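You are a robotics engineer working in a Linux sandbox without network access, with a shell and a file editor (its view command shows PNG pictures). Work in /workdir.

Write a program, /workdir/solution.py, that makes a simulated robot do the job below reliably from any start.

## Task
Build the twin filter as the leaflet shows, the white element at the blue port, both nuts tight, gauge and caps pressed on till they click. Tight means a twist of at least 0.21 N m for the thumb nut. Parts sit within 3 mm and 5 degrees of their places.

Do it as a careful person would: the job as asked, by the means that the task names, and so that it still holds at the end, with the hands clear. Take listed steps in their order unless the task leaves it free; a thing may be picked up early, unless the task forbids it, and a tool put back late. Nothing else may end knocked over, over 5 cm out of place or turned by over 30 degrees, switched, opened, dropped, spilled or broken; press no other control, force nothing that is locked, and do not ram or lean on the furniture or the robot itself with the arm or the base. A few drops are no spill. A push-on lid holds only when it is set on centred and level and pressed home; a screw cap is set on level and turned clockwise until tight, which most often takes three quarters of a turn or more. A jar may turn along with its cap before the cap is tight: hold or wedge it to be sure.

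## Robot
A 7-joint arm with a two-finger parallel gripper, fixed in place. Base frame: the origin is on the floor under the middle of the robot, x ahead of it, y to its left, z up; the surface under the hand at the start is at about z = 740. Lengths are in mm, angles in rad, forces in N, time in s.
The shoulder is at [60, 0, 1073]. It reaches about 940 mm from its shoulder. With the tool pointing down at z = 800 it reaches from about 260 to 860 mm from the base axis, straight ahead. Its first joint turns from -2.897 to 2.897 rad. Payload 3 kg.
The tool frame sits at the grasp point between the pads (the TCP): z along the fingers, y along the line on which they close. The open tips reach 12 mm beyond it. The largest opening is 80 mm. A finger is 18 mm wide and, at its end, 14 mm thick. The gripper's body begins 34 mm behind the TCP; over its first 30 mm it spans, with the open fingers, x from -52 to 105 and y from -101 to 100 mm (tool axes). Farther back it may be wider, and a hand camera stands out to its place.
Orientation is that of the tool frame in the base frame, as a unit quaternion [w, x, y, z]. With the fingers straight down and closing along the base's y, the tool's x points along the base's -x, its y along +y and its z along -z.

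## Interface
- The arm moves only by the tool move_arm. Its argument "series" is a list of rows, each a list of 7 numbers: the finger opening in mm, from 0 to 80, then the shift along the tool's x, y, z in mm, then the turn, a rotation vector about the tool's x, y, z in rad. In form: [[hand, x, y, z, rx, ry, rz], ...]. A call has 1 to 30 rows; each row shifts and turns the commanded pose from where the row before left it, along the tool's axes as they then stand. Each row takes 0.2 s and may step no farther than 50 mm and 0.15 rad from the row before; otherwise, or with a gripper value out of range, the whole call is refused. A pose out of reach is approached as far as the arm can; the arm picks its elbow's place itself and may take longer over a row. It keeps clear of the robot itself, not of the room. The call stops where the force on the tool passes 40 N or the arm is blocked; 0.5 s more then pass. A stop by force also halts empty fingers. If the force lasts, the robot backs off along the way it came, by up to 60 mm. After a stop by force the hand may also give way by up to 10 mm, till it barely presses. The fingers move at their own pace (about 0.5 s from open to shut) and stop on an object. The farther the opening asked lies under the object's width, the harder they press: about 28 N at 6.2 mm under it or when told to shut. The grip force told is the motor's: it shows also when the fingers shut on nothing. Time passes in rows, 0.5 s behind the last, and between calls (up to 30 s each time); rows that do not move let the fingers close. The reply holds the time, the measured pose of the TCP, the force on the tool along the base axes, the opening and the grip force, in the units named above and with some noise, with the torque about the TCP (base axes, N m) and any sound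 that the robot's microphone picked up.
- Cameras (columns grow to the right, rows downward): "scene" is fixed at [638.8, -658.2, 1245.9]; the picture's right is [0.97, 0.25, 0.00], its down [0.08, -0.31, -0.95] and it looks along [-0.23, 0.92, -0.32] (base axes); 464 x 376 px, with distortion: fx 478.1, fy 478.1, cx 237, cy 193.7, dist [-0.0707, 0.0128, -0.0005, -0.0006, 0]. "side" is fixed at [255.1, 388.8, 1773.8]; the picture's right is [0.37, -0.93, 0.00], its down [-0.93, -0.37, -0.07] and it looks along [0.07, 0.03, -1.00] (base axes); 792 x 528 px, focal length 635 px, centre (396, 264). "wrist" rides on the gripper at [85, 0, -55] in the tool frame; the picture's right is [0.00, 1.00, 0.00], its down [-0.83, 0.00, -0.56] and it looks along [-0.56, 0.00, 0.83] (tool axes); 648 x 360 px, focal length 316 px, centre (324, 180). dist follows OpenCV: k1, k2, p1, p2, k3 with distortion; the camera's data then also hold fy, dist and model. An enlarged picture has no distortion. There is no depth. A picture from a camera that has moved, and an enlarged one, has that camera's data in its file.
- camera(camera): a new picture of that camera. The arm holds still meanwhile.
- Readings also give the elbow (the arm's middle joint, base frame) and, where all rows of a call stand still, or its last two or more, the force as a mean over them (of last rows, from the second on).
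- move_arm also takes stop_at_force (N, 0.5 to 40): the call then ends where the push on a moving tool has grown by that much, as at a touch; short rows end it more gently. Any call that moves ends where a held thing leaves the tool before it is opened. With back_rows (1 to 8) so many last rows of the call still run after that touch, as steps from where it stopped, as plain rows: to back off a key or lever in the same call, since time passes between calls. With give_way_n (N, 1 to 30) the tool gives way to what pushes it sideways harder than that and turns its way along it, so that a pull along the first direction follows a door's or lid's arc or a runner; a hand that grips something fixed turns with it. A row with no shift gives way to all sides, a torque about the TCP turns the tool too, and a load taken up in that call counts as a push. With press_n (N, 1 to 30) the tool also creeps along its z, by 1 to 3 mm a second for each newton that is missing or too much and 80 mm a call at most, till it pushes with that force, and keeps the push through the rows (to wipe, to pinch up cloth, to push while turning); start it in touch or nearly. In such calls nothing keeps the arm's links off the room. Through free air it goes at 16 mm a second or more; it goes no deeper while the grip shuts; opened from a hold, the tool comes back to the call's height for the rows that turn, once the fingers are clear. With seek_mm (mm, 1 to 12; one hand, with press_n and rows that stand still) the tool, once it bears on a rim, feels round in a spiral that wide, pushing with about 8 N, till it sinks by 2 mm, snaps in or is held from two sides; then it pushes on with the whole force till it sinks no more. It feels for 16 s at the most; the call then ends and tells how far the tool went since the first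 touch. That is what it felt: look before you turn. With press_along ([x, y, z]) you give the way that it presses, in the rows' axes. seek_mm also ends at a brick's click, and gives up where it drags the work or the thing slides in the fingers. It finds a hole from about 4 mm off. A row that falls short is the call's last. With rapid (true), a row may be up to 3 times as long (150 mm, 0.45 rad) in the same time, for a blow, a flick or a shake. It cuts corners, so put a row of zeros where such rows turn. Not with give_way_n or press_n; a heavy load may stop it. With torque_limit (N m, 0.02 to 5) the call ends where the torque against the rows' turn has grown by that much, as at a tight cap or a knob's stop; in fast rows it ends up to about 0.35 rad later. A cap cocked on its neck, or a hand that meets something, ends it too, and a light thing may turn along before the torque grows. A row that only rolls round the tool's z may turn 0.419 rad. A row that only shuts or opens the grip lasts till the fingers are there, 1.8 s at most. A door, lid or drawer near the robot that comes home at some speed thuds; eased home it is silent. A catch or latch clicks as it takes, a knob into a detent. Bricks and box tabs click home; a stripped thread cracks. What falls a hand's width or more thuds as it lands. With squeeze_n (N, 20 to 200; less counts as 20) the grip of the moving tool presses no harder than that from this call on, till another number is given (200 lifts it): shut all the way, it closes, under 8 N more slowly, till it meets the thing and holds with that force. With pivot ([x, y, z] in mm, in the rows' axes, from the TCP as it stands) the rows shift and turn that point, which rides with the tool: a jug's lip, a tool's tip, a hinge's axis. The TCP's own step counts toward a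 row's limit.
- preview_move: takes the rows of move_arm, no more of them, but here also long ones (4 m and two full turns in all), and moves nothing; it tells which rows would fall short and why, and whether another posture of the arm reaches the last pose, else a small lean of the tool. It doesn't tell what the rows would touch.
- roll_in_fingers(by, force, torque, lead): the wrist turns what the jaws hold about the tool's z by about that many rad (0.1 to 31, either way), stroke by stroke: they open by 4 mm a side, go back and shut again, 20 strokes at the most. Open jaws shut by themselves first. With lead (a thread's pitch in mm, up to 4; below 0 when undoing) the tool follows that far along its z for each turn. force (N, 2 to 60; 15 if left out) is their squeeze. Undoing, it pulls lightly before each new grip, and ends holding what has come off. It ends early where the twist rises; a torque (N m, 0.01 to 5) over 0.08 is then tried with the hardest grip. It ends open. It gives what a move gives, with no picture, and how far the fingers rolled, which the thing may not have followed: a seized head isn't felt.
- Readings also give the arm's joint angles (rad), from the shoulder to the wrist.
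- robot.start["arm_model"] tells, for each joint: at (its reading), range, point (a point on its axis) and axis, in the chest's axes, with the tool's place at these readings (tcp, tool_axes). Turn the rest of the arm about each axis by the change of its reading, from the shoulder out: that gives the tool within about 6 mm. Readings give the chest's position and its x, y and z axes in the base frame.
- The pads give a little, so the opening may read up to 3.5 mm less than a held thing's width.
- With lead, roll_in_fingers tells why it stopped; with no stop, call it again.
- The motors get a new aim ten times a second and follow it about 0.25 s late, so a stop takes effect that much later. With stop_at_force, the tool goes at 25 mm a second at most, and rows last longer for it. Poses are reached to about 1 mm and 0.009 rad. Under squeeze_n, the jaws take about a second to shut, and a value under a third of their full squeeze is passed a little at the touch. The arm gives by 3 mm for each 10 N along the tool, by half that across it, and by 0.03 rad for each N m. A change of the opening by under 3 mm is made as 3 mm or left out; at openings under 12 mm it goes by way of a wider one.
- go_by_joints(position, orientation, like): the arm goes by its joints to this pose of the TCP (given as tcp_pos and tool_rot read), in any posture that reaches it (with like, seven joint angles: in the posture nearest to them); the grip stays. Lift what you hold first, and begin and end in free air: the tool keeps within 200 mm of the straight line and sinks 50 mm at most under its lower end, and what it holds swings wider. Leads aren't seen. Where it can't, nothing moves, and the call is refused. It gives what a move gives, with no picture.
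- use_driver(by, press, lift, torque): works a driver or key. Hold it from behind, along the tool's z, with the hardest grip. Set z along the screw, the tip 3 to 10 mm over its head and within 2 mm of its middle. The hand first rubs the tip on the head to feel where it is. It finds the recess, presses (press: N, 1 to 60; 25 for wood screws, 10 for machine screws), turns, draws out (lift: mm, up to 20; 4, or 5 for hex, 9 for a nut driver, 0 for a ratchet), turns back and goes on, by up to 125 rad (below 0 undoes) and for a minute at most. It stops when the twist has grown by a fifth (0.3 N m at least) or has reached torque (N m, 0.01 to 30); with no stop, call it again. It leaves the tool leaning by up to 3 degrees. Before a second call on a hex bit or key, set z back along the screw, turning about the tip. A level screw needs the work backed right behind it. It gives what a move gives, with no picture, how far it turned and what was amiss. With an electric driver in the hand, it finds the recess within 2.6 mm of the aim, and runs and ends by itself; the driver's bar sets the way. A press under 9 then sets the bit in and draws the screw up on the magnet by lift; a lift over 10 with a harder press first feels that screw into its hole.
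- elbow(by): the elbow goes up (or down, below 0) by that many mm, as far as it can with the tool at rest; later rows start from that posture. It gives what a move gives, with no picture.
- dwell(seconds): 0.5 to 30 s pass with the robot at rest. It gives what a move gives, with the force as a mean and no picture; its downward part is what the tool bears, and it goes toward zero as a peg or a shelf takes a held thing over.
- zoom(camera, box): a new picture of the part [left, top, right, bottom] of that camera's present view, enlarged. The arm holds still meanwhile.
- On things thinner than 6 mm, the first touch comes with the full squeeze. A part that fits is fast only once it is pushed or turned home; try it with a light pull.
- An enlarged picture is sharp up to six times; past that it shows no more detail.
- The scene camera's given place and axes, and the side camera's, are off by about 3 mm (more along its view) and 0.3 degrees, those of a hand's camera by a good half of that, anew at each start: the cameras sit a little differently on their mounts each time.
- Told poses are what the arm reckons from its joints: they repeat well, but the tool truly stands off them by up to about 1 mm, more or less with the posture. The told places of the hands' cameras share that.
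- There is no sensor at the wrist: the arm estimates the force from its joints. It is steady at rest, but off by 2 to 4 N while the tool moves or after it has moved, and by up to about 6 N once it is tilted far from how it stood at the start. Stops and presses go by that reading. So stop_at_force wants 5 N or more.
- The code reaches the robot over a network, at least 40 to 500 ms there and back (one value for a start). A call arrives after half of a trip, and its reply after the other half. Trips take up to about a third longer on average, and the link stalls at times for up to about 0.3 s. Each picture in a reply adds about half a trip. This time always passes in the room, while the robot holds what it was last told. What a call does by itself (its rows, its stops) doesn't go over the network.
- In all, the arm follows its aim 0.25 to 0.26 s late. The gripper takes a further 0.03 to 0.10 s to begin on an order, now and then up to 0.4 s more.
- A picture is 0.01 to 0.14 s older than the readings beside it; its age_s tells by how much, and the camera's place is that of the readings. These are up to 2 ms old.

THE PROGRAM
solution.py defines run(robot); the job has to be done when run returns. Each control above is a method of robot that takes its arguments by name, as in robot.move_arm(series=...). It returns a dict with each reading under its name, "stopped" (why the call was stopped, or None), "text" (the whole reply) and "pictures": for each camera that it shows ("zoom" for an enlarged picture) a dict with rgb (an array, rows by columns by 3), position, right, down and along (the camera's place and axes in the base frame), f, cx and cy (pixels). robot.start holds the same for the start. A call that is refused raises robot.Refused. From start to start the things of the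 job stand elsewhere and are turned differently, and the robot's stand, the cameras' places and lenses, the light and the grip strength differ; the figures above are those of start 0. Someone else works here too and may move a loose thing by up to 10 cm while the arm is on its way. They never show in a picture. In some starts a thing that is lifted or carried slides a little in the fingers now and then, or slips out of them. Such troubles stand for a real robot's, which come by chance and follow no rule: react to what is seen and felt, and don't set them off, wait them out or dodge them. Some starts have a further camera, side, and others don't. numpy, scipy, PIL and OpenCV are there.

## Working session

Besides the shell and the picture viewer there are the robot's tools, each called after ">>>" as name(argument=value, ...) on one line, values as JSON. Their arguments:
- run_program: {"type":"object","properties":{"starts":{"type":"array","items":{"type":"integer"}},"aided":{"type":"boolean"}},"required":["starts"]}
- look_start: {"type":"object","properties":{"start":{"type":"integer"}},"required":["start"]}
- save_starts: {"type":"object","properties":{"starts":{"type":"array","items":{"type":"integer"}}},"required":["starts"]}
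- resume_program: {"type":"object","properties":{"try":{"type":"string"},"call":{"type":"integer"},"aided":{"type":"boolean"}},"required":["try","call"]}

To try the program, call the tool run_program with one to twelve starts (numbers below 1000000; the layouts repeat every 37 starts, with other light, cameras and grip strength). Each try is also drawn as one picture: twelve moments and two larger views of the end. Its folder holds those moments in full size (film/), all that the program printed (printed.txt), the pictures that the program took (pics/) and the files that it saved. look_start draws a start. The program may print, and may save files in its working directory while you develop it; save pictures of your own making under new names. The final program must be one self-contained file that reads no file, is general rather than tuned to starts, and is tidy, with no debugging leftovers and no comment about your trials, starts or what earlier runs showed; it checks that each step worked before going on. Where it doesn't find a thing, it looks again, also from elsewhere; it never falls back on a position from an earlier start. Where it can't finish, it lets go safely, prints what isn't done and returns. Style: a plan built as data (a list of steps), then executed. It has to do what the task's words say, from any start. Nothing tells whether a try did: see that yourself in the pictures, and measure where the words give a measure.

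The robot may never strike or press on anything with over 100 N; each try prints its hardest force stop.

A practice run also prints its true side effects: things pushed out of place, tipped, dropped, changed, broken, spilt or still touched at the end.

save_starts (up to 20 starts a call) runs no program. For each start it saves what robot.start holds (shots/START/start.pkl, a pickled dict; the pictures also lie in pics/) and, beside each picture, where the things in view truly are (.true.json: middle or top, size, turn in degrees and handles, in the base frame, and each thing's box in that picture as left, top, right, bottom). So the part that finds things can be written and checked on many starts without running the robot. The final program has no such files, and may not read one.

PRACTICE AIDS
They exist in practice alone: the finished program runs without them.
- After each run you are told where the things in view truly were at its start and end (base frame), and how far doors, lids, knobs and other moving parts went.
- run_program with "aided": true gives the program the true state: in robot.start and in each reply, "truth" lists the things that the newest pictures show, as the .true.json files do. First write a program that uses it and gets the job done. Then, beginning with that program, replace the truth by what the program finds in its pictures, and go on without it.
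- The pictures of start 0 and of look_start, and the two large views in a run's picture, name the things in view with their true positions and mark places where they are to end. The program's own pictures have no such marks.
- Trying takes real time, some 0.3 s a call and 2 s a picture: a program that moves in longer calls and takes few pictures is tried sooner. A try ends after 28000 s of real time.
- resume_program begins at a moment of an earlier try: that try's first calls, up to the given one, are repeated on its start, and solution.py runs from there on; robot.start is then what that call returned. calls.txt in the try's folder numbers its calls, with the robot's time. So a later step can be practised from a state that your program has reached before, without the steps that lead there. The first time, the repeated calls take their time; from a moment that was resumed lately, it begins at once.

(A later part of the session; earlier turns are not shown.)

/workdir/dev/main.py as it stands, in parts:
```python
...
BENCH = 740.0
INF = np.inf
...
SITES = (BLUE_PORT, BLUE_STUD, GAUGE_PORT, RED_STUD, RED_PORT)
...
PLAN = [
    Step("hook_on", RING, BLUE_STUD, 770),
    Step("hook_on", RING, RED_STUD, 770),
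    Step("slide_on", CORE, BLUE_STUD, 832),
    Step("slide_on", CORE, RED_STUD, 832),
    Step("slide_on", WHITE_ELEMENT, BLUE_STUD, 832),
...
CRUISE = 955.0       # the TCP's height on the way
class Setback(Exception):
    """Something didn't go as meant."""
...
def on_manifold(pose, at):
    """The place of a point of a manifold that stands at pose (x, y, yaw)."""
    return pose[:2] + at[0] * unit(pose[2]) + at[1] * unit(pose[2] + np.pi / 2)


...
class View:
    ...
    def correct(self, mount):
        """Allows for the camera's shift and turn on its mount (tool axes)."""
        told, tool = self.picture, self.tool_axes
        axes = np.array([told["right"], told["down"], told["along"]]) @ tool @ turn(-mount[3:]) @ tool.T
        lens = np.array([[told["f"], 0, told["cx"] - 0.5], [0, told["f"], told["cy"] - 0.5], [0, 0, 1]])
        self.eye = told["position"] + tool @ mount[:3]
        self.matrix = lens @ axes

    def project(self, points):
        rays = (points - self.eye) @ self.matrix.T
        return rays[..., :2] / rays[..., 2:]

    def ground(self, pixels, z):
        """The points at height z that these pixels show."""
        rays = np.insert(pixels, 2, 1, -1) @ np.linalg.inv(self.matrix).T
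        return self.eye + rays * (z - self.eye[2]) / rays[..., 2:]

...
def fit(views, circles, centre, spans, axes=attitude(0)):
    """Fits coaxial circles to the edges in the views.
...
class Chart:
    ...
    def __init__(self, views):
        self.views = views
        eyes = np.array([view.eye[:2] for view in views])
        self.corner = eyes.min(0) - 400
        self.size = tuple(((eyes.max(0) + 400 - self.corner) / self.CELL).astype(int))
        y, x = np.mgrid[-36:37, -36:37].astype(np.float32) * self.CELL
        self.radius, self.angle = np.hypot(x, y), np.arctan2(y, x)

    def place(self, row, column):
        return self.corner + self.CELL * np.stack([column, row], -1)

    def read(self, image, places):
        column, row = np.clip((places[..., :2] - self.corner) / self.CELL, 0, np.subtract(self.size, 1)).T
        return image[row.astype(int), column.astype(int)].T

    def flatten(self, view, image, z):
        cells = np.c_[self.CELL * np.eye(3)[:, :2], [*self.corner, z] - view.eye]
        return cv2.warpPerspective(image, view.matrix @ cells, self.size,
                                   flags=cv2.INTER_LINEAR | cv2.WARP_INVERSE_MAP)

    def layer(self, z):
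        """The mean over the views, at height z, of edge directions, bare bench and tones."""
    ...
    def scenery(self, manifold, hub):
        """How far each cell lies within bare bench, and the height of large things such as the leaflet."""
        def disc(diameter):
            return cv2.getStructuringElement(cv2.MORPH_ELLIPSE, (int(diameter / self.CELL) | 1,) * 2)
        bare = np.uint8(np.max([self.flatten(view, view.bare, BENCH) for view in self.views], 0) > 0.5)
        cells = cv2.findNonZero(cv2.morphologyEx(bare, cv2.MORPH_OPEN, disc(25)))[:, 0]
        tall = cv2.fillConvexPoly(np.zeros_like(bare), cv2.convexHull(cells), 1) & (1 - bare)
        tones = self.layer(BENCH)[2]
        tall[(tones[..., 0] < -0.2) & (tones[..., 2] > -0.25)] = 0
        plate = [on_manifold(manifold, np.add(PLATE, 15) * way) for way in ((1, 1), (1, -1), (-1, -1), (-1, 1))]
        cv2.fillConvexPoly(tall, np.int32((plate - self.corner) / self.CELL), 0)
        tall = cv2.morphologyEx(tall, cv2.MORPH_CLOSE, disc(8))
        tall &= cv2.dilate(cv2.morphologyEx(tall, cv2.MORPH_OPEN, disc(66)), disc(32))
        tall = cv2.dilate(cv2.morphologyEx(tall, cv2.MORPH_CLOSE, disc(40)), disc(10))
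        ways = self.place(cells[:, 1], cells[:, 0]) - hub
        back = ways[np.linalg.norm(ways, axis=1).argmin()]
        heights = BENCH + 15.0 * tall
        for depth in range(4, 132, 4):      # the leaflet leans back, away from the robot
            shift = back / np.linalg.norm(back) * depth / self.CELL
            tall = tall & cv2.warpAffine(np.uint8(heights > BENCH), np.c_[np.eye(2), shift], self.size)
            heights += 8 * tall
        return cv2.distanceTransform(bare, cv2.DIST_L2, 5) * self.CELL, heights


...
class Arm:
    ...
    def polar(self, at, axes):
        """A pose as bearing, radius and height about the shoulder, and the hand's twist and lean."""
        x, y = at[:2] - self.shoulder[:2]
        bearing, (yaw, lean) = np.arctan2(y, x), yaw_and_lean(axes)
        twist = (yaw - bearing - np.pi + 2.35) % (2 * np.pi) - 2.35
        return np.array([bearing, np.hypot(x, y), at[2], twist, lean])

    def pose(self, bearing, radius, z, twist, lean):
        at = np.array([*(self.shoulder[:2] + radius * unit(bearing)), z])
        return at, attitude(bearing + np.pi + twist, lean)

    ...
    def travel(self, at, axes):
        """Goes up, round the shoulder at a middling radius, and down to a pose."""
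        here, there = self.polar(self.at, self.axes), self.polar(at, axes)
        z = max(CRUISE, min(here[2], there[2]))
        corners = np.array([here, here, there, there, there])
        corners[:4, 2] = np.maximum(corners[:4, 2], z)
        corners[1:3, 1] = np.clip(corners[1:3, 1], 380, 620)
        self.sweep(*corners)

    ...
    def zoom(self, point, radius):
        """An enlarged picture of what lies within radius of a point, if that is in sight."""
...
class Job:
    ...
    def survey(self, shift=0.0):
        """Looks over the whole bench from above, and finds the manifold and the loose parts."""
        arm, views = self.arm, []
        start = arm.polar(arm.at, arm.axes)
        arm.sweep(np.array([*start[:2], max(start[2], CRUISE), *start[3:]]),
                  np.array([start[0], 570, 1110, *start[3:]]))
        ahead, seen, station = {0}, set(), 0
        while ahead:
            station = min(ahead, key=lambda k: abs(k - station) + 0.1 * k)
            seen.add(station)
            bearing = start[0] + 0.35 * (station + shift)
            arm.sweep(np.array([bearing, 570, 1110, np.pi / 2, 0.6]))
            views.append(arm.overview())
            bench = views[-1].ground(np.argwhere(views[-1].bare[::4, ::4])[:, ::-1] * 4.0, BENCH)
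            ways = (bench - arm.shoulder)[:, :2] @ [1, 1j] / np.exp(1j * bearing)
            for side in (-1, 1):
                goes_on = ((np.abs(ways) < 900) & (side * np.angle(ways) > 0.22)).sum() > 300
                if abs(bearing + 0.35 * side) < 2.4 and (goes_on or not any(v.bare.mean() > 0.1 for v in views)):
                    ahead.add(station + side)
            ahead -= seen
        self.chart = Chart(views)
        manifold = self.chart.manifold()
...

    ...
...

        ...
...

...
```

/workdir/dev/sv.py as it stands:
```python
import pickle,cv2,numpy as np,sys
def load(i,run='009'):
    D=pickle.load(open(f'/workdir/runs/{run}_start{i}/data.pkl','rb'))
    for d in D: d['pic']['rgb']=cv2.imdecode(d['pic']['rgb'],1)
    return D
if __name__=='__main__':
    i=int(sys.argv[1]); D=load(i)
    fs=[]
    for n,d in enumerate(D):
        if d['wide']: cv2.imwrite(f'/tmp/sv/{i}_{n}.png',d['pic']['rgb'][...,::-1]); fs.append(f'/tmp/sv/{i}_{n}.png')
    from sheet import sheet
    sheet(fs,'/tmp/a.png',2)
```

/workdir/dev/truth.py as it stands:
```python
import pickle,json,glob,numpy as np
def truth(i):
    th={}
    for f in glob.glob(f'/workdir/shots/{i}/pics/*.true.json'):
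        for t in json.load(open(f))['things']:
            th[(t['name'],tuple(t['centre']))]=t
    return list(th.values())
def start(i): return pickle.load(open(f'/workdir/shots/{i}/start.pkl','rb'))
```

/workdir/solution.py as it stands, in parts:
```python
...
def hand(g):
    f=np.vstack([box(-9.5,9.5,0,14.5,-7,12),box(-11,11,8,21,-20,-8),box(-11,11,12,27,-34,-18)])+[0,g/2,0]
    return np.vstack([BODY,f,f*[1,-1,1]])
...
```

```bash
        if manifold is None:
            raise Setback("the manifold wasn't found")
        self.free, self.heights = self.chart.scenery(manifold, arm.shoulder[:2])
        self.loose = self.sort_out(manifold)
        if self.manifold is None or np.abs((manifold - self.manifold + [0, 0, np.pi]) % [INF, INF, 2 * np.pi]).max() < 0:
            self.calibrate(manifold)

    def sort_out(self, manifold):
        """Gives each spot off the manifold to the missing part that fits it best."""
        missing = {kind: kind.count - sum(step.kind is kind for step in self.done) for kind in KINDS}
        if self.held:
            missing[self.held.kind] -= 1
        sightings = [one for kind in KINDS if missing[kind] for one in self.chart.sightings(kind)]
        parts = []
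        for _, kind, top in sorted(sightings, key=lambda one: -one[0]):
            way = top[:2] - manifold[:2]
            on_plate = (np.abs([way @ unit(manifold[2]), way @ unit(manifold[2] + np.pi / 2)]) < PLATE).all()
            taken = any(np.linalg.norm((top - part.top)[:2]) < 0.8 * (kind.radius + part.kind.radius) for part in parts)
            if missing[kind] and not on_plate and not taken:
                missing[kind] -= 1
                parts.append(Part(kind, top))
        return parts

    def tip(self, site, manifold=None):
        return np.array([*on_manifold(self.manifold if manifold is None else manifold, site.at), site.top])

    def calibrate(self, manifold):
        """Measures the bare manifold from four sides, and with it how the camera sits on the hand."""
        arm, shots = self.arm, []
        bearing, radius = arm.polar(np.array([*manifold[:2], 0]), arm.axes)[:2]
        for twist in (3.1, 1.57, 0.0, -1.5):
            arm.travel(*arm.pose(bearing, radius, 930, twist, 0.0)) if not shots else \
                arm.sweep(np.array([bearing, radius, 930, twist, 0.0]))
            shots += [(site, arm.zoom(self.tip(site, manifold), 20)) for site in SITES]
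        shots = [(site, view) for site, view in shots if view]
        mount = arm.mount
        for span in (8, 1.5):
            pixels = [view.project(fit([view], site.tip, self.tip(site, manifold), (span, span, 0, 0))[0])
                      for site, view in shots]

            def misses(guess):
                errors = [guess[3:6] * 0.05, guess[6:] * 30]
                for (site, view), pixel in zip(shots, pixels):
                    view.correct(guess[3:])
                    errors.append((view.ground(pixel, site.top) - self.tip(site, guess[:3]))[:2])
                return np.concatenate(errors)
            result = least_squares(misses, [*manifold, *mount], loss="cauchy", f_scale=0.5,
                                   x_scale=[1, 1, 0.01, 1, 1, 1, 0.005, 0.005, 0.005])
            manifold, mount = result.x[:3], result.x[3:]
            errors = np.abs(misses(result.x))
        if np.percentile(errors, 75) > 0.6:
            raise Setback("the manifold doesn't look as it should")
        self.manifold, arm.mount = manifold, mount

    def look_pose(self, point, axes, z):
        """The pose at height z in which the camera looks down on a point as steeply as it can."""
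        yaw, lean = yaw_and_lean(axes)
        camera = axes @ CAMERA
        aside = (z + camera[2] - point[2]) * np.tan(max(0.0, 0.3 - lean))
        return np.array([*(point[:2] + aside * unit(yaw) - camera[:2]), z]), axes

    def find(self, circles, point, span):
        """Where these circles are seen near a point, or None."""
        reach = max(radius + depth * 0.5 for radius, depth in circles) + span + 3
        view = self.arm.zoom(point, reach)
        if view is None:
            return None
        found, _, share = fit([view], circles, point, (span, span, 0, 0))
        return found if share > self.FOUND else None

    # -------------------------------------------------------------- making room

    def posts(self, but=None):
        """What stands on the bench, as upright cylinders (x, y, radius, top)."""
        posts = [(*part.top[:2], part.kind.radius + 1.5, part.top[2]) for part in self.loose if part is not but]
        posts += [(*self.tip(site)[:2], site.radius, site.top) for site in SITES]
        posts += [(*self.tip(step.site)[:2], step.kind.radius, step.top) for step in self.done]
        posts += [(*on_manifold(self.manifold, (x, y)), 20, PLATE_TOP)
                  for x in np.linspace(-128, 128, 12) for y in (-32, 0, 32)]
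        return np.array(posts)

    def room(self, points, posts):
        """The least distance from these points of the hand to anything."""
        posts = posts[posts[:, 3] > points[:, 2].min() - 15]
        aside = np.linalg.norm(points[:, None, :2] - posts[:, :2], axis=2) - posts[:, 2]
        above = points[:, None, 2] - posts[:, 3]
        gaps = np.where((aside > 0) & (above > 0), np.hypot(aside, above), np.maximum(aside, above))
        heights = self.chart.read(self.heights, points)
        over = (points[:, 2] - heights) * np.where(heights > BENCH, 0.5, 4.0)
        return min(gaps.min(initial=INF), over.min())

    def best_attitude(self, poses_for, opening, lean, but=None):
        """The attitude with most room in all the poses that poses_for gives for it, and that room."""
        arm, hand = self.arm, hand_points(opening)
        place = poses_for(attitude(0, lean))[0][0]
        posts = self.posts(but)
        posts = posts[np.linalg.norm(posts[:, :2] - place[:2], axis=1) < 260]
        now = arm.polar(arm.at, arm.axes)[3]
        options = []
        for twist in np.arange(*arm.TWISTS, 0.07):
            axes = arm.pose(*arm.polar(place, arm.axes)[:3], twist, lean)[1]
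            poses = poses_for(axes)
            if all(arm.TWISTS[0] - 0.15 < arm.polar(*pose)[3] < arm.TWISTS[1] + 0.15 for pose in poses):
                room = min(min(self.room(at + hand @ axes.T, posts), arm.reach_to_spare(at, axes)) for at, _ in poses)
                over_scenery = (self.chart.read(self.heights, poses[0][0] + hand @ axes.T) > BENCH).mean()
                options.append((min(room, 14) - 10 * over_scenery - 0.3 * abs(twist - now), room, axes))
        _, room, axes = max(options, key=lambda option: option[0])
        return axes, room

    # -------------------------------------------------------------- taking a part

    @staticmethod
    def grip_point(kind, axes):
        """Where the middle of a part's top face is to be in the tool frame."""
        return np.array([0.0, 27.0 if kind is RING else 0.0, 0.0]) - kind.grip * np.array([0, 0, 1.0])

    @staticmethod
    def width(kind):
        return 4.0 if kind is RING else 2.0 * kind.radius

    def plan_grasp(self, part):
        """The attitude in which to take a part, upright if there is room, and that room."""
        def poses_for(axes):
            at = part.top - axes @ self.grip_point(part.kind, axes)
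            return (at, axes), (np.array([*at[:2], 860]), axes), self.look_pose(part.top, axes, CLEAR + 15)
        options = []
        for lean in (0.0, 0.35, 0.55, 0.75):
            options.append(self.best_attitude(poses_for, self.width(part.kind) + 12, lean, part))
            if options[-1][1] > 3:
                break
        return max(options, key=lambda option: option[1])

    def grasp(self, part, axes):
        arm, kind = self.arm, part.kind
        arm.opening = self.width(kind) + 12
        arm.travel(*self.look_pose(part.top, axes, CLEAR + 15))
        top = self.find(kind.circles, part.top, 8)
        if top is None:
            raise Setback(f"the {kind.name} isn't where it was")
        part.top = top
        at = top - axes @ self.grip_point(kind, axes)
        arm.go((np.array([*at[:2], CLEAR + 15]), axes), (np.array([*at[:2], top[2] + 26]), axes), stride=35)
        again = self.find(kind.circles, top, 4)
        if again is None or np.linalg.norm(again - top) > 3:
            raise Setback(f"the {kind.name} has moved")
        if kind is RING:
            arm.go((at + 7 * UP, axes), stride=15)
            if not arm.move((at - 2 * UP, axes), stride=1.5, stop_at_force=5):
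                at[2] = max(at[2], arm.at[2] + 0.5)
            arm.go((at, axes))
        elif not arm.move((at + 10 * UP, axes), (at, axes), stride=12, stop_at_force=12):
            raise Setback(f"the fingers met something over the {kind.name}")
        arm.hold(0)
        if not self.holds(kind):
            raise Setback(f"the fingers didn't close on the {kind.name}")
        self.loose.remove(part)
        part.top, part.lean = (top - arm.at) @ arm.axes, yaw_and_lean(arm.axes)[1]
        part.top[1] = self.grip_point(kind, axes)[1]
        self.held = part
        part.first_seen = self.see_held(2)

    def holds(self, kind):
        return -3.8 < self.arm.gap - self.width(kind) < 1.5 if kind is not RING else 1.5 < self.arm.gap < 7

    def see_held(self, span):
        """The held part's top (tool frame) and lean as the camera sees them, and the share seen."""
        arm, part = self.arm, self.held
        top = arm.at + arm.axes @ part.top
        view = arm.zoom(top, part.kind.radius + span + 2)
        top, tilt, share = fit([view], part.kind.circles, top, (span, 0, span, part.kind.radius * span / 30),
                               arm.axes @ turn([0, -part.lean, 0]))
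        return (top - arm.at) @ arm.axes, part.lean - tilt, share

    def check_held(self):
        """Makes sure that the part is still held, and allows for any slide in the fingers."""
        part = self.held
        if not self.holds(part.kind):
            self.held = None
            raise Setback(f"the {part.kind.name} slipped out")
        top, lean, share = self.see_held(8)
        slide, tilt = top - part.first_seen[0], lean - part.first_seen[1]
        if share > self.FOUND and (np.linalg.norm(slide) > 1.2 or abs(tilt) > 0.06):
            part.top, part.lean, part.first_seen = part.top + slide, part.lean + tilt, (top, lean, share)

    def let_go(self):
        self.arm.hold(self.width(self.held.kind) + 9)
        self.held = None

    def set_aside(self):
        """Stands the held part on a free spot that the hand reaches well."""
        arm, part = self.arm, self.held
        spots = np.array([arm.pose(bearing, radius, BENCH + part.kind.height, 0, 0)[0]
                          for bearing in np.arange(-2.2, 2.2, 0.04) for radius in range(380, 720, 20)])
        free = np.minimum(self.chart.read(self.free, spots), 90)
        for post in self.posts():
            free = np.minimum(free, np.linalg.norm(spots[:, :2] - post[:2], axis=1) - post[2])
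        top = spots[np.argmax(free - 0.05 * np.linalg.norm(spots - arm.at, axis=1))]
        axes, _ = self.best_attitude(lambda axes: [(top - axes @ part.top, axes)], self.width(part.kind) + 9, part.lean)
        arm.travel(top - axes @ part.top + 50 * UP, axes)
        self.check_held()
        axes = attitude(yaw_and_lean(axes)[0], part.lean)
        at = top - axes @ part.top
        arm.go((at + 8 * UP, axes), stride=20)
        arm.move((at - 5 * UP, axes), stride=3, stop_at_force=6)
        self.let_go()
        self.loose.append(Part(part.kind, top))
        arm.rise(CLEAR + 15)

    def take(self, kind):
        """Takes a part with the hand upright; one that can't be had so is first brought nearer."""
        for _ in range(3):
            parts = [part for part in self.loose if part.kind is kind]
            if not parts:
                raise Setback(f"no {kind.name} was found")
            plans = [(part, *self.plan_grasp(part)) for part in parts]
            part, axes, room = max(plans, key=lambda plan: min(plan[2], 14) - 20 * yaw_and_lean(plan[1])[1])
            self.grasp(part, axes)
            self.arm.rise(self.arm.at[2] + 30)
            if abs(part.lean) < 0.1:
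                return
            self.set_aside()
        raise Setback(f"there is no room to take the {kind.name}")

    # -------------------------------------------------------------- fitting a part

    def aim(self, step, lean, top):
        """Carries the held part over its site; gives the site's place as seen there and the hand's yaw."""
        arm, part, site = self.arm, self.held, step.site
        z = CLEAR + 5 + max(12, part.top[2] + part.kind.height) + 30 * np.sin(abs(lean))

        def poses_for(axes):
            at = np.array([*self.tip(site)[:2], top]) - axes @ part.top
            return (at, axes), self.look_pose(self.tip(site), axes, z)
        axes, _ = self.best_attitude(poses_for, self.width(part.kind) + 9, lean)
        arm.travel(*poses_for(axes)[1])
        self.check_held()
        below = [done for done in self.done if done.site is site and done.kind is not RING]
        if below:
            seen = self.find(below[-1].kind.circles, np.array([*self.tip(site)[:2], below[-1].top]), 6)
        else:
            seen = self.find(site.foot + site.tip, self.tip(site), 6)
        tip = seen is not None and self.find(site.tip, np.array([*seen[:2], site.top]), 2)
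        if tip is None or tip is False:
            raise Setback(f"the {site.name} isn't where it was")
        self.manifold[:2] += (tip - self.tip(site))[:2] / 2
        return (seen if step.kind in (WHITE_ELEMENT, BLACK_ELEMENT) else tip)[:2], yaw_and_lean(axes)[0]

    def lower(self, step, top):
        """Lowers the held part over its site till its top is at this height, feeling for the way if need be."""
        arm, part = self.arm, self.held
        place, yaw = self.aim(step, part.lean, top)
        axes = attitude(yaw, part.lean)

        def pose(height):
            return np.array([*place, height]) - axes @ part.top, axes

        def short():
            return (arm.at + arm.axes @ part.top)[2] - top
        mouth = step.site.top + part.kind.height
        arm.go((np.array([*pose(0)[0][:2], arm.at[2]]), axes), pose(mouth + 10), stride=30)
        arm.sounds = ""
        arm.move(pose(mouth + 5), pose(top - 3), stride=8, stop_at_force=9)
        for _ in range(3):
            if short() < (6 if step.action == "press_on" else 1.8):
                return
            arm.hold(rows=4, press_n=12, seek_mm=3, press_along=[float(v) for v in -UP @ arm.axes])
        raise Setback(f"the {part.kind.name} doesn't go onto the {step.site.name}")

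    def check_home(self, step):
        """Looks from two sides at how high the part sits."""
        arm = self.arm
        top = np.array([*self.tip(step.site)[:2], step.top])
        axes = attitude(yaw_and_lean(arm.axes)[0])
        arm.rise(CLEAR + 35)
        arm.go((np.array([*top[:2], CLEAR + 35]), axes))
        views = [arm.zoom(top, step.kind.radius + 10)]
        arm.go(self.look_pose(top, axes, CLEAR + 35))
        views.append(arm.zoom(top, step.kind.radius + 10))
        seen, _, share = fit(views, step.kind.circles, top, (3, 3, 5, 0))
        return share > self.FOUND and abs(seen[2] - step.top) < 2.5

    def hook_on(self, step):
        """Takes a ring down the stud aslant, hooks its low side round the boss and lets it swing home."""
        arm, part = self.arm, self.held
        tilt = RING_LEAN - part.lean
        top = PLATE_TOP + 7.5 + 27 * np.sin(tilt)
        place, yaw = self.aim(step, RING_LEAN, top)
        axes = attitude(yaw, RING_LEAN)
        middle = part.top + [0, 0, 2]
        hooked = np.array([*(place - (BOSS_RADIUS + 2 - 27 * np.cos(tilt)) * unit(yaw)), top - 2]) - axes @ middle
        wide = hooked - [*(2 * unit(yaw)), 0]
        arm.go((np.array([*wide[:2], arm.at[2]]), axes), (wide + 95 * UP, axes), stride=30)
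        if not arm.move((wide + 85 * UP, axes), (wide, axes), (hooked, axes), stride=8, stop_at_force=9):
            raise Setback("the ring doesn't go down the stud")
        self.let_go()

    def slide_on(self, step):
        self.lower(step, step.top)
        self.let_go()

    def screw_on(self, step):
        arm = self.arm
        self.lower(step, step.top + 8)
        for _ in range(5):
            arm.note(arm.robot.roll_in_fingers(by=31, torque=NUT_TORQUE, lead=NUT_PITCH))
            if arm.stopped:
                break
        tight = "torque" in str(arm.stopped)
        self.let_go()
        if not tight:
            raise Setback("the nut doesn't get tight")

    def press_on(self, step):
        arm = self.arm
        self.lower(step, step.top)
        for force in (25, 30):
            arm.hold(rows=8, press_n=force, press_along=[float(v) for v in -UP @ arm.axes])
            if arm.sounds:
                break
        self.let_go()

    def perform(self, step):
        if not self.held:
            self.take(step.kind)
        getattr(self, step.action)(step)
        self.check_home(step)
        self.done.append(step)


def run(robot):
    job = Job(robot)
    job.arm.opening = 0
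    job.survey()
    for step in PLAN:
        for attempt in range(TRIES):
            try:
                job.perform(step)
                break
            except Setback as setback:
                print(f"{step.kind.name}: {setback}")
                if not job.held:
                    job.arm.hold(min(80, job.arm.gap + 10))
                job.arm.rise(CRUISE)
                job.arm.opening = 0
                job.survey()
        else:
            return
    job.arm.rise(CRUISE + 60)
E
cat > hooks.py <<'E'


# ---- dev hooks
import builtins, pickle, traceback, functools, time as _time
np.set_printoptions(precision=2,suppress=True,linewidth=220)
_log=open('log.txt','w'); _S=dict(truth=[],t=0,fits=[],job=None,n=0)
def log(*a): builtins.print(f"{_S['t']:6.1f}",*a,file=_log,flush=True)
def print(*a): log('PRINT',*a); builtins.print(*a)
_NAMES={'white element':'white filter element','black element':'black filter element','tube':'polished tube','lid':'tube lid','gauge':'pressure gauge','blue cap':'blue port cap','red cap':'red port cap'}
class _Robot:
    def __init__(s,r): s.r=r; s.start=r.start; s.Refused=r.Refused
    def __getattr__(s,k):
        f=getattr(s.r,k)
        def g(**kw):
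            r=f(**kw); _S['t']=r.get('t',_S['t']); _S['n']+=1
            if r.get('truth'): _S['truth']=r['truth']
            if k not in('zoom','camera'):
                opt={a:b for a,b in kw.items() if a not in('series','press_along')}
                if opt or r['stopped'] or r.get('heard') or not np.any(np.array(kw['series'])[:,1:]):
                    ex={a:r[a] for a in('heard','fingers rolled','strokes') if a in r}
                    log('   #%d'%_S['n'],k[:4],opt or '',np.array(r['tcp_pos']),'F',r['wrist_force'],'gap',r['finger_gap'],(r['stopped'] or '')[:150],ex or '')
            return r
        return g
def _near(name,p):
    L=[t for t in _S['truth'] if t['name']==_NAMES.get(name,name)]
    if not L: return ''
    t=min(L,key=lambda t:np.linalg.norm(np.array(t['centre'])-p)); return f"truth d {np.array(t['centre'][:2])-p[:2]} z {t['foot_top_z']} tilt {t['tilt']}"
_fit=fit
def fit(views,circles,centre,spans,axes=attitude(0)):
    out=_fit(views,circles,centre,spans,axes); fr=traceback.extract_stack()[-2].name
    if fr not in('<listcomp>','calibrate'): log('   fit',fr,circles[0],'d',out[0]-centre,'tilt %.3f share %.2f'%out[1:])
    if KEEP: _S['fits'].append(dict(who=fr,pics=[{**v.picture,'rgb':cv2.imencode('.jpg',v.picture['rgb'],[1,95])[1]} for v in views],tools=[v.tool_axes for v in views],mount=_S['job'].arm.mount,circles=circles,centre=centre,spans=spans,axes=axes,out=out,t=_S['t']))
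    return out
def _wrap(name,after):
    f=getattr(Job,name)
    def g(s,*a,**k):
        _S['job']=s
        if name=='perform': log('STEP #%d'%_S['n'],a[0].kind.name,a[0].site.name)
        t0=_time.process_time(); r=f(s,*a,**k); after(s,r,_time.process_time()-t0,*a); return r
    setattr(Job,name,g)
_wrap('perform',lambda s,r,dt,*a:None)
_wrap('survey',lambda s,r,dt,*a:(log('survey cpu %.1f'%dt,len(s.loose),[(p.kind.name[:7],*p.top[:2].round().astype(int).tolist()) for p in s.loose]),KEEP and _S['fits'].append(dict(who='survey',pics=[{**v.picture,'rgb':cv2.imencode('.png',v.picture['rgb'])[1]} for v in s.chart.views],tools=[v.tool_axes for v in s.chart.views],mount=s.arm.mount))))
_wrap('calibrate',lambda s,r,dt,*a:log('cal',a[0],'->',s.manifold,s.arm.mount*[1,1,1,1e3,1e3,1e3],_near('filter manifold',np.array([*s.manifold[:2],800]))))
_wrap('best_attitude',lambda s,r,dt,*a:log('  att twist/lean',s.arm.polar(*a[0](r[0])[0])[[1,3,4]],'room %.1f cpu %.1f'%(r[1],dt)))
_wrap('grasp',lambda s,r,dt,*a:log('  grasped',s.held.top,'seen',s.held.first_seen[0],_near(s.held.kind.name,s.arm.at+s.arm.axes@s.held.top)))
_wrap('check_held',lambda s,r,dt,*a:log('  held',s.held.top,'%.2f'%s.held.lean,'top z %.1f'%(s.arm.at+s.arm.axes@s.held.top)[2],_near(s.held.kind.name,s.arm.at+s.arm.axes@s.held.top)))
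_wrap('check_home',lambda s,r,dt,*a:log('  HOME' if r else '  NOT HOME',a[0].kind.name,_near(a[0].kind.name,np.array([*s.tip(a[0].site)[:2],a[0].top]))))
_run=run; KEEP=True
def run(robot):
    try: _run(_Robot(robot))
    except Exception: log(traceback.format_exc()); raise
    finally: KEEP and pickle.dump(_S['fits'],open('fits.pkl','wb'))
E
cat > off.py <<'E'
import sys,time; sys.path.insert(0,'/workdir/dev')
from main import *
from sv import load
from truth import truth
np.set_printoptions(precision=2,suppress=True,linewidth=200)
N={'white element':'white filter element','black element':'black filter element','tube':'polished tube','lid':'tube lid','gauge':'pressure gauge','blue cap':'blue port cap','red cap':'red port cap'}
ims=[]
for i in (0,3,4,5,8,9,11,13,14,17):
    t0=time.time(); V=[Overview(d['pic'],d['R'],np.zeros(6)) for d in load(i) if d['wide']]; T=truth(i)
    j=Job.__new__(Job); j.done=[]; j.held=None; j.chart=c=Chart(V); m=c.manifold(); tm=[t for t in T if t['name']=='filter manifold'][0]
    free,H=c.scenery(m,np.array([60,0.])); P=j.sort_out(m)
    err=[min(np.linalg.norm(t['centre'][:2]-p.top[:2]) for t in T if t['name']==N.get(p.kind.name,p.kind.name)) for p in P]
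    print(i,round(time.time()-t0,1),m[:2]-tm['centre'][:2],round((np.degrees(m[2])-tm['yaw']+180)%360-180,1),len(P),round(max(err),1),[(p.kind.name,p.top) for p,e in zip(P,err) if e>7])
    im=np.dstack([np.clip((H-740),0,255),np.clip(free*3,0,160)+40*(free>0),free*0]).astype(np.uint8)
    ims.append(cv2.resize(cv2.copyMakeBorder(im,0,max(0,1300-im.shape[0]),0,max(0,1100-im.shape[1]),0),(310,366),interpolation=cv2.INTER_AREA))
cv2.imwrite('/tmp/a.png',np.vstack([np.hstack(ims[:5]),np.hstack(ims[5:])])[...,::-1])
E
python3 off.py
```

```text
0 13.8 [ 0.55 -0.15] -1.0 14 5.4 []
3 13.0 [-2.55 -0.25] -1.0 15 4.5 []
4 14.4 [-1.75 -1.05] 0.0 15 3.7 []
5 12.7 [-0.75 -1.65] 1.0 15 2.4 []
8 14.4 [-1.95  0.35] 1.0 15 3.2 []
9 13.6 [ 2.75 -0.65] 0.0 15 3.8 []
11 12.9 [ 1.55 -0.35] 0.0 15 1.8 []
13 9.9 [ 1.15 -0.95] 0.0 15 1.9 []
14 10.3 [0.45 2.35] -1.0 15 4.5 []
17 10.7 [-1.05  2.05] 1.0 15 3.1 []
```

View /tmp/a.png

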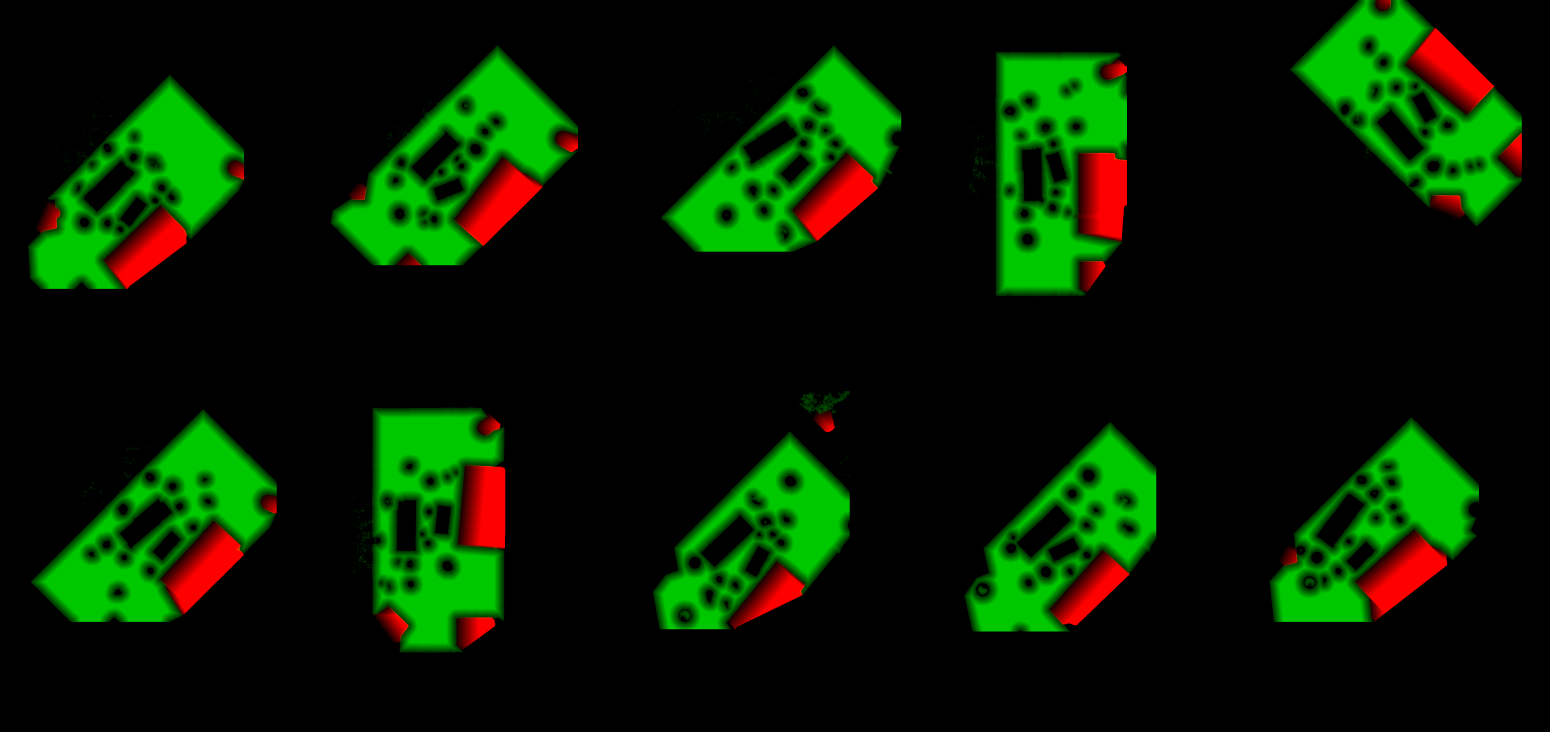

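```bash
cd /workdir/dev && python3 - <<'E'
import re
s=open('main.py').read()
def rep(a,b):
    global s
    assert s.count(a)==1,(s.count(a),a); s=s.replace(a,b)
rep("eyes.min(0) - 400","eyes.min(0) - 440"); rep("eyes.max(0) + 400","eyes.max(0) + 440")
a=s.index("        bare = np.uint8(np.max([self.flatten"); b=s.index("        tones = self.layer(BENCH)[2]")
s=s[:a]+'''        def shifted(image, way):
            return cv2.warpAffine(image, np.c_[np.eye(2), way / self.CELL], self.size)

        def anywhere(masks):
            return np.uint8(np.max([self.flatten(view, mask, BENCH) for view, mask in masks], 0) > 0.5)
        bare = anywhere((view, view.bare) for view in self.views)
        _, labels, stats, _ = cv2.connectedComponentsWithStats(cv2.morphologyEx(bare, cv2.MORPH_OPEN, disc(10)))
        cells = np.argwhere(labels == 1 + stats[1:, cv2.CC_STAT_AREA].argmax())
        ways = self.place(*cells.T) - hub
        back = ways[np.linalg.norm(ways, axis=1).argmin()]
        back /= np.linalg.norm(back)
        bench = cv2.fillConvexPoly(np.zeros_like(bare), cv2.convexHull(np.int32(cells[:, ::-1])), 1)
        tall = (bench | shifted(bench, 200 * back)) & anywhere((view, view.valid) for view in self.views) & (1 - bare)
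'''+s[b:]
rep('''        ways = self.place(cells[:, 1], cells[:, 0]) - hub
        back = ways[np.linalg.norm(ways, axis=1).argmin()]
        heights = BENCH + 15.0 * tall
        for depth in range(4, 132, 4):      # the leaflet leans back, away from the robot
            shift = back / np.linalg.norm(back) * depth / self.CELL
            tall = tall & cv2.warpAffine(np.uint8(heights > BENCH), np.c_[np.eye(2), shift], self.size)
            heights += 8 * tall
        return cv2.distanceTransform(bare, cv2.DIST_L2, 5) * self.CELL, heights
''','''        heights, deep = BENCH + 15.0 * tall, tall
        for depth in range(4, 132, 4):      # the leaflet leans back, away from the robot
            deep = deep & shifted(tall, depth * back)
            heights += 8 * deep
        return cv2.distanceTransform(bare & bench, cv2.DIST_L2, 5) * self.CELL, heights
''')
rep('''            for side in (-1, 1):
                goes_on = ((np.abs(ways) < 900) & (side * np.angle(ways) > 0.22)).sum() > 300
''','''            for side, beyond in ((-1, 0.25), (1, -0.05)):       # the fingers hide part of the second side
                goes_on = ((np.abs(ways) < 900) & (side * np.angle(ways) > beyond)).sum() > 300
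''')
rep('''        if self.manifold is None or np.abs((manifold - self.manifold + [0, 0, np.pi]) % [INF, INF, 2 * np.pi]).max() < 0:
            self.calibrate(manifold)
''','''        if self.manifold is None or max(np.linalg.norm(self.tip(s, manifold) - self.tip(s)) for s in SITES) > 5:
            self.calibrate(manifold)
''')
a=s.index("    def calibrate(self"); b=s.index("    def look_pose")
s=s[:a]+'''    def landmark(self, site):
        """The edges of the highest thing at a site, and their height."""
        marks = [(step.kind.circles, step.top) for step in self.done if step.site is site]
        return max([(site.tip, site.top), *marks], key=lambda mark: mark[1])

    def calibrate(self, manifold):
        """Measures the manifold from four sides and, the first time, how the camera sits on the hand."""
        arm, shots = self.arm, []
        bearing, radius = arm.polar(np.array([*manifold[:2], 0]), arm.axes)[:2]
        for twist in (3.1, 1.57, 0.0, -1.5):
            arm.travel(*arm.pose(bearing, radius, CRUISE, twist, 0.0))
            for site in SITES:
                circles, z = self.landmark(site)
                view = arm.zoom(np.array([*on_manifold(manifold, site.at), z]), circles[0][0] + 15)
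                shots += [(site, circles, z, view)] if view else []
        mount, firmness = arm.mount, 1 if self.manifold is None else 100
        for span in (8, 1.5):
            pixels = [view.project(fit([view], circles, np.array([*on_manifold(manifold, site.at), z]),
                                       (span, span, 0, 0))[0]) for site, circles, z, view in shots]

            def misses(guess):
                errors = [(guess[3:] - arm.mount) * np.repeat([0.05, 30], 3) * firmness]
                for (site, _, z, view), pixel in zip(shots, pixels):
                    view.correct(guess[3:])
                    errors.append(view.ground(pixel, z)[:2] - on_manifold(guess[:3], site.at))
                return np.concatenate(errors)
            result = least_squares(misses, [*manifold, *mount], loss="soft_l1", f_scale=0.3,
                                   x_scale=[1, 1, 0.01, 1, 1, 1, 0.005, 0.005, 0.005])
            manifold, mount = result.x[:3], result.x[3:]
            errors = np.abs(misses(result.x))
        if np.percentile(errors, 75) > 0.6:
            raise Setback("the manifold doesn't look as it should")
        self.manifold, arm.mount = manifold, mount

'''+s[b:]
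rep('''        corners[1:3, 1] = np.clip(corners[1:3, 1], 380, 620)
''','''        if abs(here[0] - there[0]) > 0.1:
            corners[1:3, 1] = np.clip(corners[1:3, 1], 380, 620)
''')
open('main.py','w').write(s)
E
python3 off.py | cut -c1-80; cat > t_ring.py <<'E'
PLAN[:]=PLAN[:4]
E
cat main.py hooks.py t_ring.py > ../solution.py
```

```text
0 15.1 [ 2.55 -1.15] -1.0 14 4.9 []
3 16.7 [-3.55 -1.25] -1.0 15 3.8 []
4 15.4 [-2.75  0.95] 0.0 15 3.1 []
5 13.7 [1.25 0.35] 1.0 15 2.4 []
8 16.2 [-2.95 -0.65] 1.0 15 2.8 []
9 14.9 [1.75 1.35] 0.0 15 4.4 []
11 15.8 [ 0.55 -1.35] 0.0 15 2.3 []
13 13.0 [0.15 1.05] 0.0 15 2.5 []
14 12.7 [-0.55  4.35] -1.0 15 4.1 []
17 12.5 [-2.05  1.05] 1.0 15 3.3 []
```

>>> run_program(starts=[0,5], aided=true)

```text
start 0: the program crashed; ended at 21 s after 12 calls; force stops 0; side effects: none; picture: runs/011_start0/film.png
truly, at the start (base frame, mm): filter manifold middle [310.0, 423.0, 802.0], turned -45.0 degrees; seal ring middle [414.0, 590.0, 755.0], turned -52.0 degrees; support core middle [216.0, 308.0, 767.0], turned -69.0 degrees; white filter element middle [439.0, 272.0, 767.0], turned -27.0 degrees; polished tube middle [148.0, 436.0, 775.0], turned -123.0 degrees; tube lid middle [16.0, 565.0, 748.0], turned 36.0 degrees; seal ring middle [462.0, 529.0, 755.0], turned -52.0 degrees; support core middle [449.0, 166.0, 767.0], turned 115.0 degrees; black filter element middle [172.0, 610.0, 767.0], turned 28.0 degrees; polished tube middle [547.0, 301.0, 775.0], turned 160.0 degrees; tube lid middle [302.0, 222.0, 748.0], turned 88.0 degrees; thumb nut middle [298.0, 618.0, 749.0], turned -25.0 degrees; blue port cap middle [367.0, 650.0, 751.0], turned 63.0 degrees; thumb nut middle [589.0, 430.0,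 749.0], turned -79.0 degrees; red port cap middle [553.0, 498.0, 751.0], turned 36.0 degrees; pressure gauge middle [636.0, 474.0, 756.0], turned -23.0 degrees
truly, at the end (base frame, mm): filter manifold middle [310.0, 423.0, 802.0], turned -45.0 degrees; seal ring middle [414.0, 590.0, 755.0], turned -52.0 degrees; support core middle [216.0, 308.0, 767.0], turned -69.0 degrees; white filter element middle [439.0, 272.0, 767.0], turned -27.0 degrees; polished tube middle [148.0, 436.0, 775.0], turned -123.0 degrees; tube lid middle [16.0, 565.0, 748.0], turned 36.0 degrees; seal ring middle [462.0, 529.0, 755.0], turned -52.0 degrees; support core middle [449.0, 166.0, 767.0], turned 115.0 degrees; black filter element middle [172.0, 610.0, 767.0], turned 28.0 degrees; polished tube middle [547.0, 301.0, 775.0], turned 160.0 degrees; tube lid middle [302.0, 222.0, 748.0], turned 88.0 degrees; thumb nut middle [298.0, 618.0, 749.0], turned -25.0 degrees; blue port cap middle [367.0, 650.0, 751.0], turned 63.0 degrees; thumb nut middle [589.0, 430.0, 749.0], turned -79.0 degrees; red port cap middle [553.0, 498.0, 751.0], turned 36.0 degrees; pressure gauge middle [636.0, 474.0, 756.0], turned -23.0 degrees
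Traceback (most recent call last):
  File "solution.py", line 922, in run
    try: _run(_Robot(robot))
         ~~~~^^^^^^^^^^^^^^^
  File "solution.py", line 857, in run
    job.survey()
    ~~~~~~~~~~^^
  File "solution.py", line 911, in g
    t0=_time.process_time(); r=f(s,*a,**k); after(s,r,_time.process_time()-t0,*a); return r
                               ~^^^^^^^^^^
  File "solution.py", line 508, in survey
    arm.sweep(np.array([bearing, 570, 1110, np.pi / 2, 0.6]))
    ~~~~~~~~~^^^^^^^^^^^^^^^^^^^^^^^^^^^^^^^^^^^^^^^^^^^^^^^^
  File "solution.py", line 440, in sweep
    self.go(*poses)
    ~~~~~~~^^^^^^^^
  File "solution.py", line 429, in go
    raise Setback(f"the arm didn't get through ({self.stopped or 'out of reach'})")
<run_path>.Setback: the arm didn't get through (out of reach)

start 5: the program crashed; ended at 96 s after 62 calls; force stops 0; side effects: tf seal1 on the floor; picture: runs/011_start5/film.png
truly, at the start (base frame, mm): filter manifold middle [524.0, 137.0, 802.0], turned -91.0 degrees; seal ring middle [664.0, 131.0, 755.0], turned -107.0 degrees; support core middle [406.0, 221.0, 767.0], turned 2.0 degrees; white filter element middle [595.0, -117.0, 767.0], turned 120.0 degrees; polished tube middle [713.0, 330.0, 775.0], turned 18.0 degrees; tube lid middle [496.0, 477.0, 748.0], turned -12.0 degrees; seal ring middle [640.0, 56.0, 755.0], turned -107.0 degrees; support core middle [467.0, -79.0, 767.0], turned 36.0 degrees; black filter element middle [481.0, 341.0, 767.0], turned -32.0 degrees; polished tube middle [698.0, -325.0, 775.0], turned 119.0 degrees; tube lid middle [409.0, -203.0, 748.0], turned 41.0 degrees; thumb nut middle [630.0, 308.0, 749.0], turned -116.0 degrees; blue port cap middle [648.0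, 227.0, 751.0], turned -1.0 degrees; thumb nut middle [755.0, -124.0, 749.0], turned 49.0 degrees; red port cap middle [636.0, -30.0, 751.0], turned 132.0 degrees; pressure gauge middle [512.0, -253.0, 756.0], turned 105.0 degrees
truly, at the end (base frame, mm): filter manifold middle [524.0, 137.0, 802.0], turned -91.0 degrees; seal ring middle [663.0, 129.0, 755.0], turned -108.0 degrees; support core middle [406.0, 221.0, 767.0], turned 2.0 degrees; white filter element middle [595.0, -117.0, 767.0], turned 120.0 degrees; polished tube middle [713.0, 330.0, 775.0], turned 18.0 degrees; tube lid middle [496.0, 477.0, 748.0], turned -12.0 degrees; seal ring middle [360.0, -112.0, 815.0], turned 78.0 degrees; support core middle [467.0, -79.0, 767.0], turned 36.0 degrees; black filter element middle [481.0, 341.0, 767.0], turned -32.0 degrees; polished tube middle [698.0, -325.0, 775.0], turned 119.0 degrees; tube lid middle [409.0, -203.0, 748.0], turned 41.0 degrees; thumb nut middle [630.0, 308.0, 749.0], turned -116.0 degrees; blue port cap middle [648.0, 227.0, 751.0], turned -1.0 degrees; thumb nut middle [755.0, -124.0, 749.0], turned 49.0 degrees; red port cap middle [636.0, -30.0, 751.0], turned 132.0 degrees; pressure gauge middle [512.0, -253.0, 756.0], turned 105.0 degrees
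seal ring: the ring doesn't go down the stud
Traceback (most recent call last):
  File "solution.py", line 861, in run
    job.perform(step)
    ~~~~~~~~~~~^^^^^^
  File "solution.py", line 911, in g
    t0=_time.process_time(); r=f(s,*a,**k); after(s,r,_time.process_time()-t0,*a); return r
                               ~^^^^^^^^^^
  File "solution.py", line 849, in perform
    getattr(self, step.action)(step)
    ~~~~~~~~~~~~~~~~~~~~~~~~~~^^^^^^
  File "solution.py", line 818, in hook_on
    raise Setback("the ring doesn't go down the stud")
<run_path>.Setback: the ring doesn't go down the stud

During handling of the above exception, another exception occurred:

Traceback (most recent call last):
  File "solution.py", line 922, in run
    try: _run(_Robot(robot))
         ~~~~^^^^^^^^^^^^^^^
  File "solution.py", line 869, in run
    job.survey()
    ~~~~~~~~~~^^
  File "solution.py", line 911, in g
    t0=_time.process_time(); r=f(s,*a,**k); after(s,r,_time.process_time()-t0,*a); return r
                               ~^^^^^^^^^^
  File "solution.py", line 508, in survey
    arm.sweep(np.array([bearing, 570, 1110, np.pi / 2, 0.6]))
    ~~~~~~~~~^^^^^^^^^^^^^^^^^^^^^^^^^^^^^^^^^^^^^^^^^^^^^^^^
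  File "solution.py", line 440, in sweep
    self.go(*poses)
    ~~~~~~~^^^^^^^^
  File "solution.py", line 429, in go
    raise Setback(f"the arm didn't get through ({self.stopped or 'out of reach'})")
<run_path>.Setback: the arm didn't get through (stopped in row 4: the held thing left the tool; the commanded pose is now the measured one)
```

```bash
cd /workdir && cut -c1-230 runs/011_start0/log.txt | head -90
```

```text
  21.0 Traceback (most recent call last):
  File "solution.py", line 922, in run
    try: _run(_Robot(robot))
         ~~~~^^^^^^^^^^^^^^^
  File "solution.py", line 857, in run
    job.survey()
    ~~~~~~~~~~^^
  File "solution.py", line 911, in g
    t0=_time.process_time(); r=f(s,*a,**k); after(s,r,_time.process_time()-t0,*a); return r
                               ~^^^^^^^^^^
  File "solution.py", line 508, in survey
    arm.sweep(np.array([bearing, 570, 1110, np.pi / 2, 0.6]))
    ~~~~~~~~~^^^^^^^^^^^^^^^^^^^^^^^^^^^^^^^^^^^^^^^^^^^^^^^^
  File "solution.py", line 440, in sweep
    self.go(*poses)
    ~~~~~~~^^^^^^^^
  File "solution.py", line 429, in go
    raise Setback(f"the arm didn't get through ({self.stopped or 'out of reach'})")
<run_path>.Setback: the arm didn't get through (out of reach)
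```

```bash
cd /workdir && cat runs/011_start0/calls.txt | cut -c1-200; cut -c1-260 runs/011_start5/log.txt | head -30; ls runs/011_start5/pics | tail -12
```

```text
1 1.8 s move_arm
2 7.3 s move_arm
3 7.4 s camera
4 9.5 s move_arm
5 9.6 s camera
6 11.4 s move_arm
7 11.6 s camera
8 13.3 s move_arm
9 13.5 s camera
10 15.3 s move_arm
11 15.5 s camera
12 21.0 s move_arm
  59.0 cal [525.15 136.75   4.71] -> [524.2  136.05   4.7 ] [ 0.35  1.09 -1.85  2.42 -0.38 -2.53] truth d [-0.2   0.95] z [740.0, 863.0] tilt 0
  59.0 survey cpu 24.6 15 [('white e', 595, -119), ('red cap', 635, -30), ('seal ri', 640, 55), ('seal ri', 664, 130), ('blue ca', 647, 226), ('thumb n', 629, 307), ('tube', 697, -326), ('lid', 496, 475), ('lid', 409, -206), ('thumb n', 754, -125), ('gauge', 5
  59.0 STEP #37 seal ring stud at the blue port
  59.0   att twist/lean [559.53  -1.     0.  ] room 14.5 cpu 0.4
  59.0   att twist/lean [624.45   0.27   0.  ] room 14.6 cpu 0.4
  65.0    fit find (29, 2) d [0.4 0.2 0. ] tilt 0.000 share 0.73
  67.2    fit find (29, 2) d [1.  0.2 0. ] tilt 0.000 share 0.54
  70.2    #43 move {'stop_at_force': 5} [619.1  39.3 765.3] F [-0.8, 0.8, 2.8] gap 15.8 stopped in row 6: the force on the tool changed by as much as was asked; the commanded pose now lies on the row's line, as far along as the tool got 
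  72.6    #45 move  [617.9  38.9 765.7] F [0.0, 0.4, 2.2] gap 4.2  
  72.6    fit see_held (29, 2) d [ 1.2 -1.6 -0.6] tilt -0.034 share 0.41
  72.6   grasped [-0.33 27.    8.73] seen [-2.33 27.    9.33] truth d [-0.74 -0.79] z [753.0, 758.0] tilt 1
  73.7   att twist/lean [494.38  -0.91   0.52] room -2.5 cpu 0.4
  76.8    fit see_held (29, 2) d [ 0.88 -0.59 -4.99] tilt 0.007 share 0.37
  76.8   held [-0.33 27.    8.73] -0.00 top z 906.2 truth d [-2.15 -0.65] z [883.0, 926.0] tilt 29
  76.8    fit find (22.5, 86) d [ 0.4 -0.2  0. ] tilt 0.000 share 0.59
  76.8    fit find (3, 0) d [0. 0. 0.] tilt 0.000 share 0.74
  82.9    #53 move {'stop_at_force': 9} [530.3 162.7 821.8] F [-2.2, -0.1, 4.6] gap 4.2 stopped in row 11: the force on the tool changed by as much as was asked; the commanded pose now lies on the row's line, as far along as the tool got 
  82.9 PRINT seal ring: the ring doesn't go down the stud
  96.2    #62 move  [ 537.3 -311.6 1109.6] F [-0.6, 0.6, 2.1] gap 0.0 stopped in row 4: the held thing left the tool; the commanded pose is now the measured one {'heard': 'thud, thud'}
  96.2 Traceback (most recent call last):
  File "solution.py", line 861, in run
    job.perform(step)
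    ~~~~~~~~~~~^^^^^^
  File "solution.py", line 911, in g
    t0=_time.process_time(); r=f(s,*a,**k); after(s,r,_time.process_time()-t0,*a); return r
                               ~^^^^^^^^^^
  File "solution.py", line 849, in perform
    getattr(self, step.action)(step)
    ~~~~~~~~~~~~~~~~~~~~~~~~~~^^^^^^
  File "solution.py", line 818, in hook_on
058_zoom.json
058_zoom.png
059_zoom.json
059_zoom.png
060_zoom.json
060_zoom.png
068_wrist.json
068_wrist.png
070_wrist.json
070_wrist.png
072_wrist.json
072_wrist.png
```

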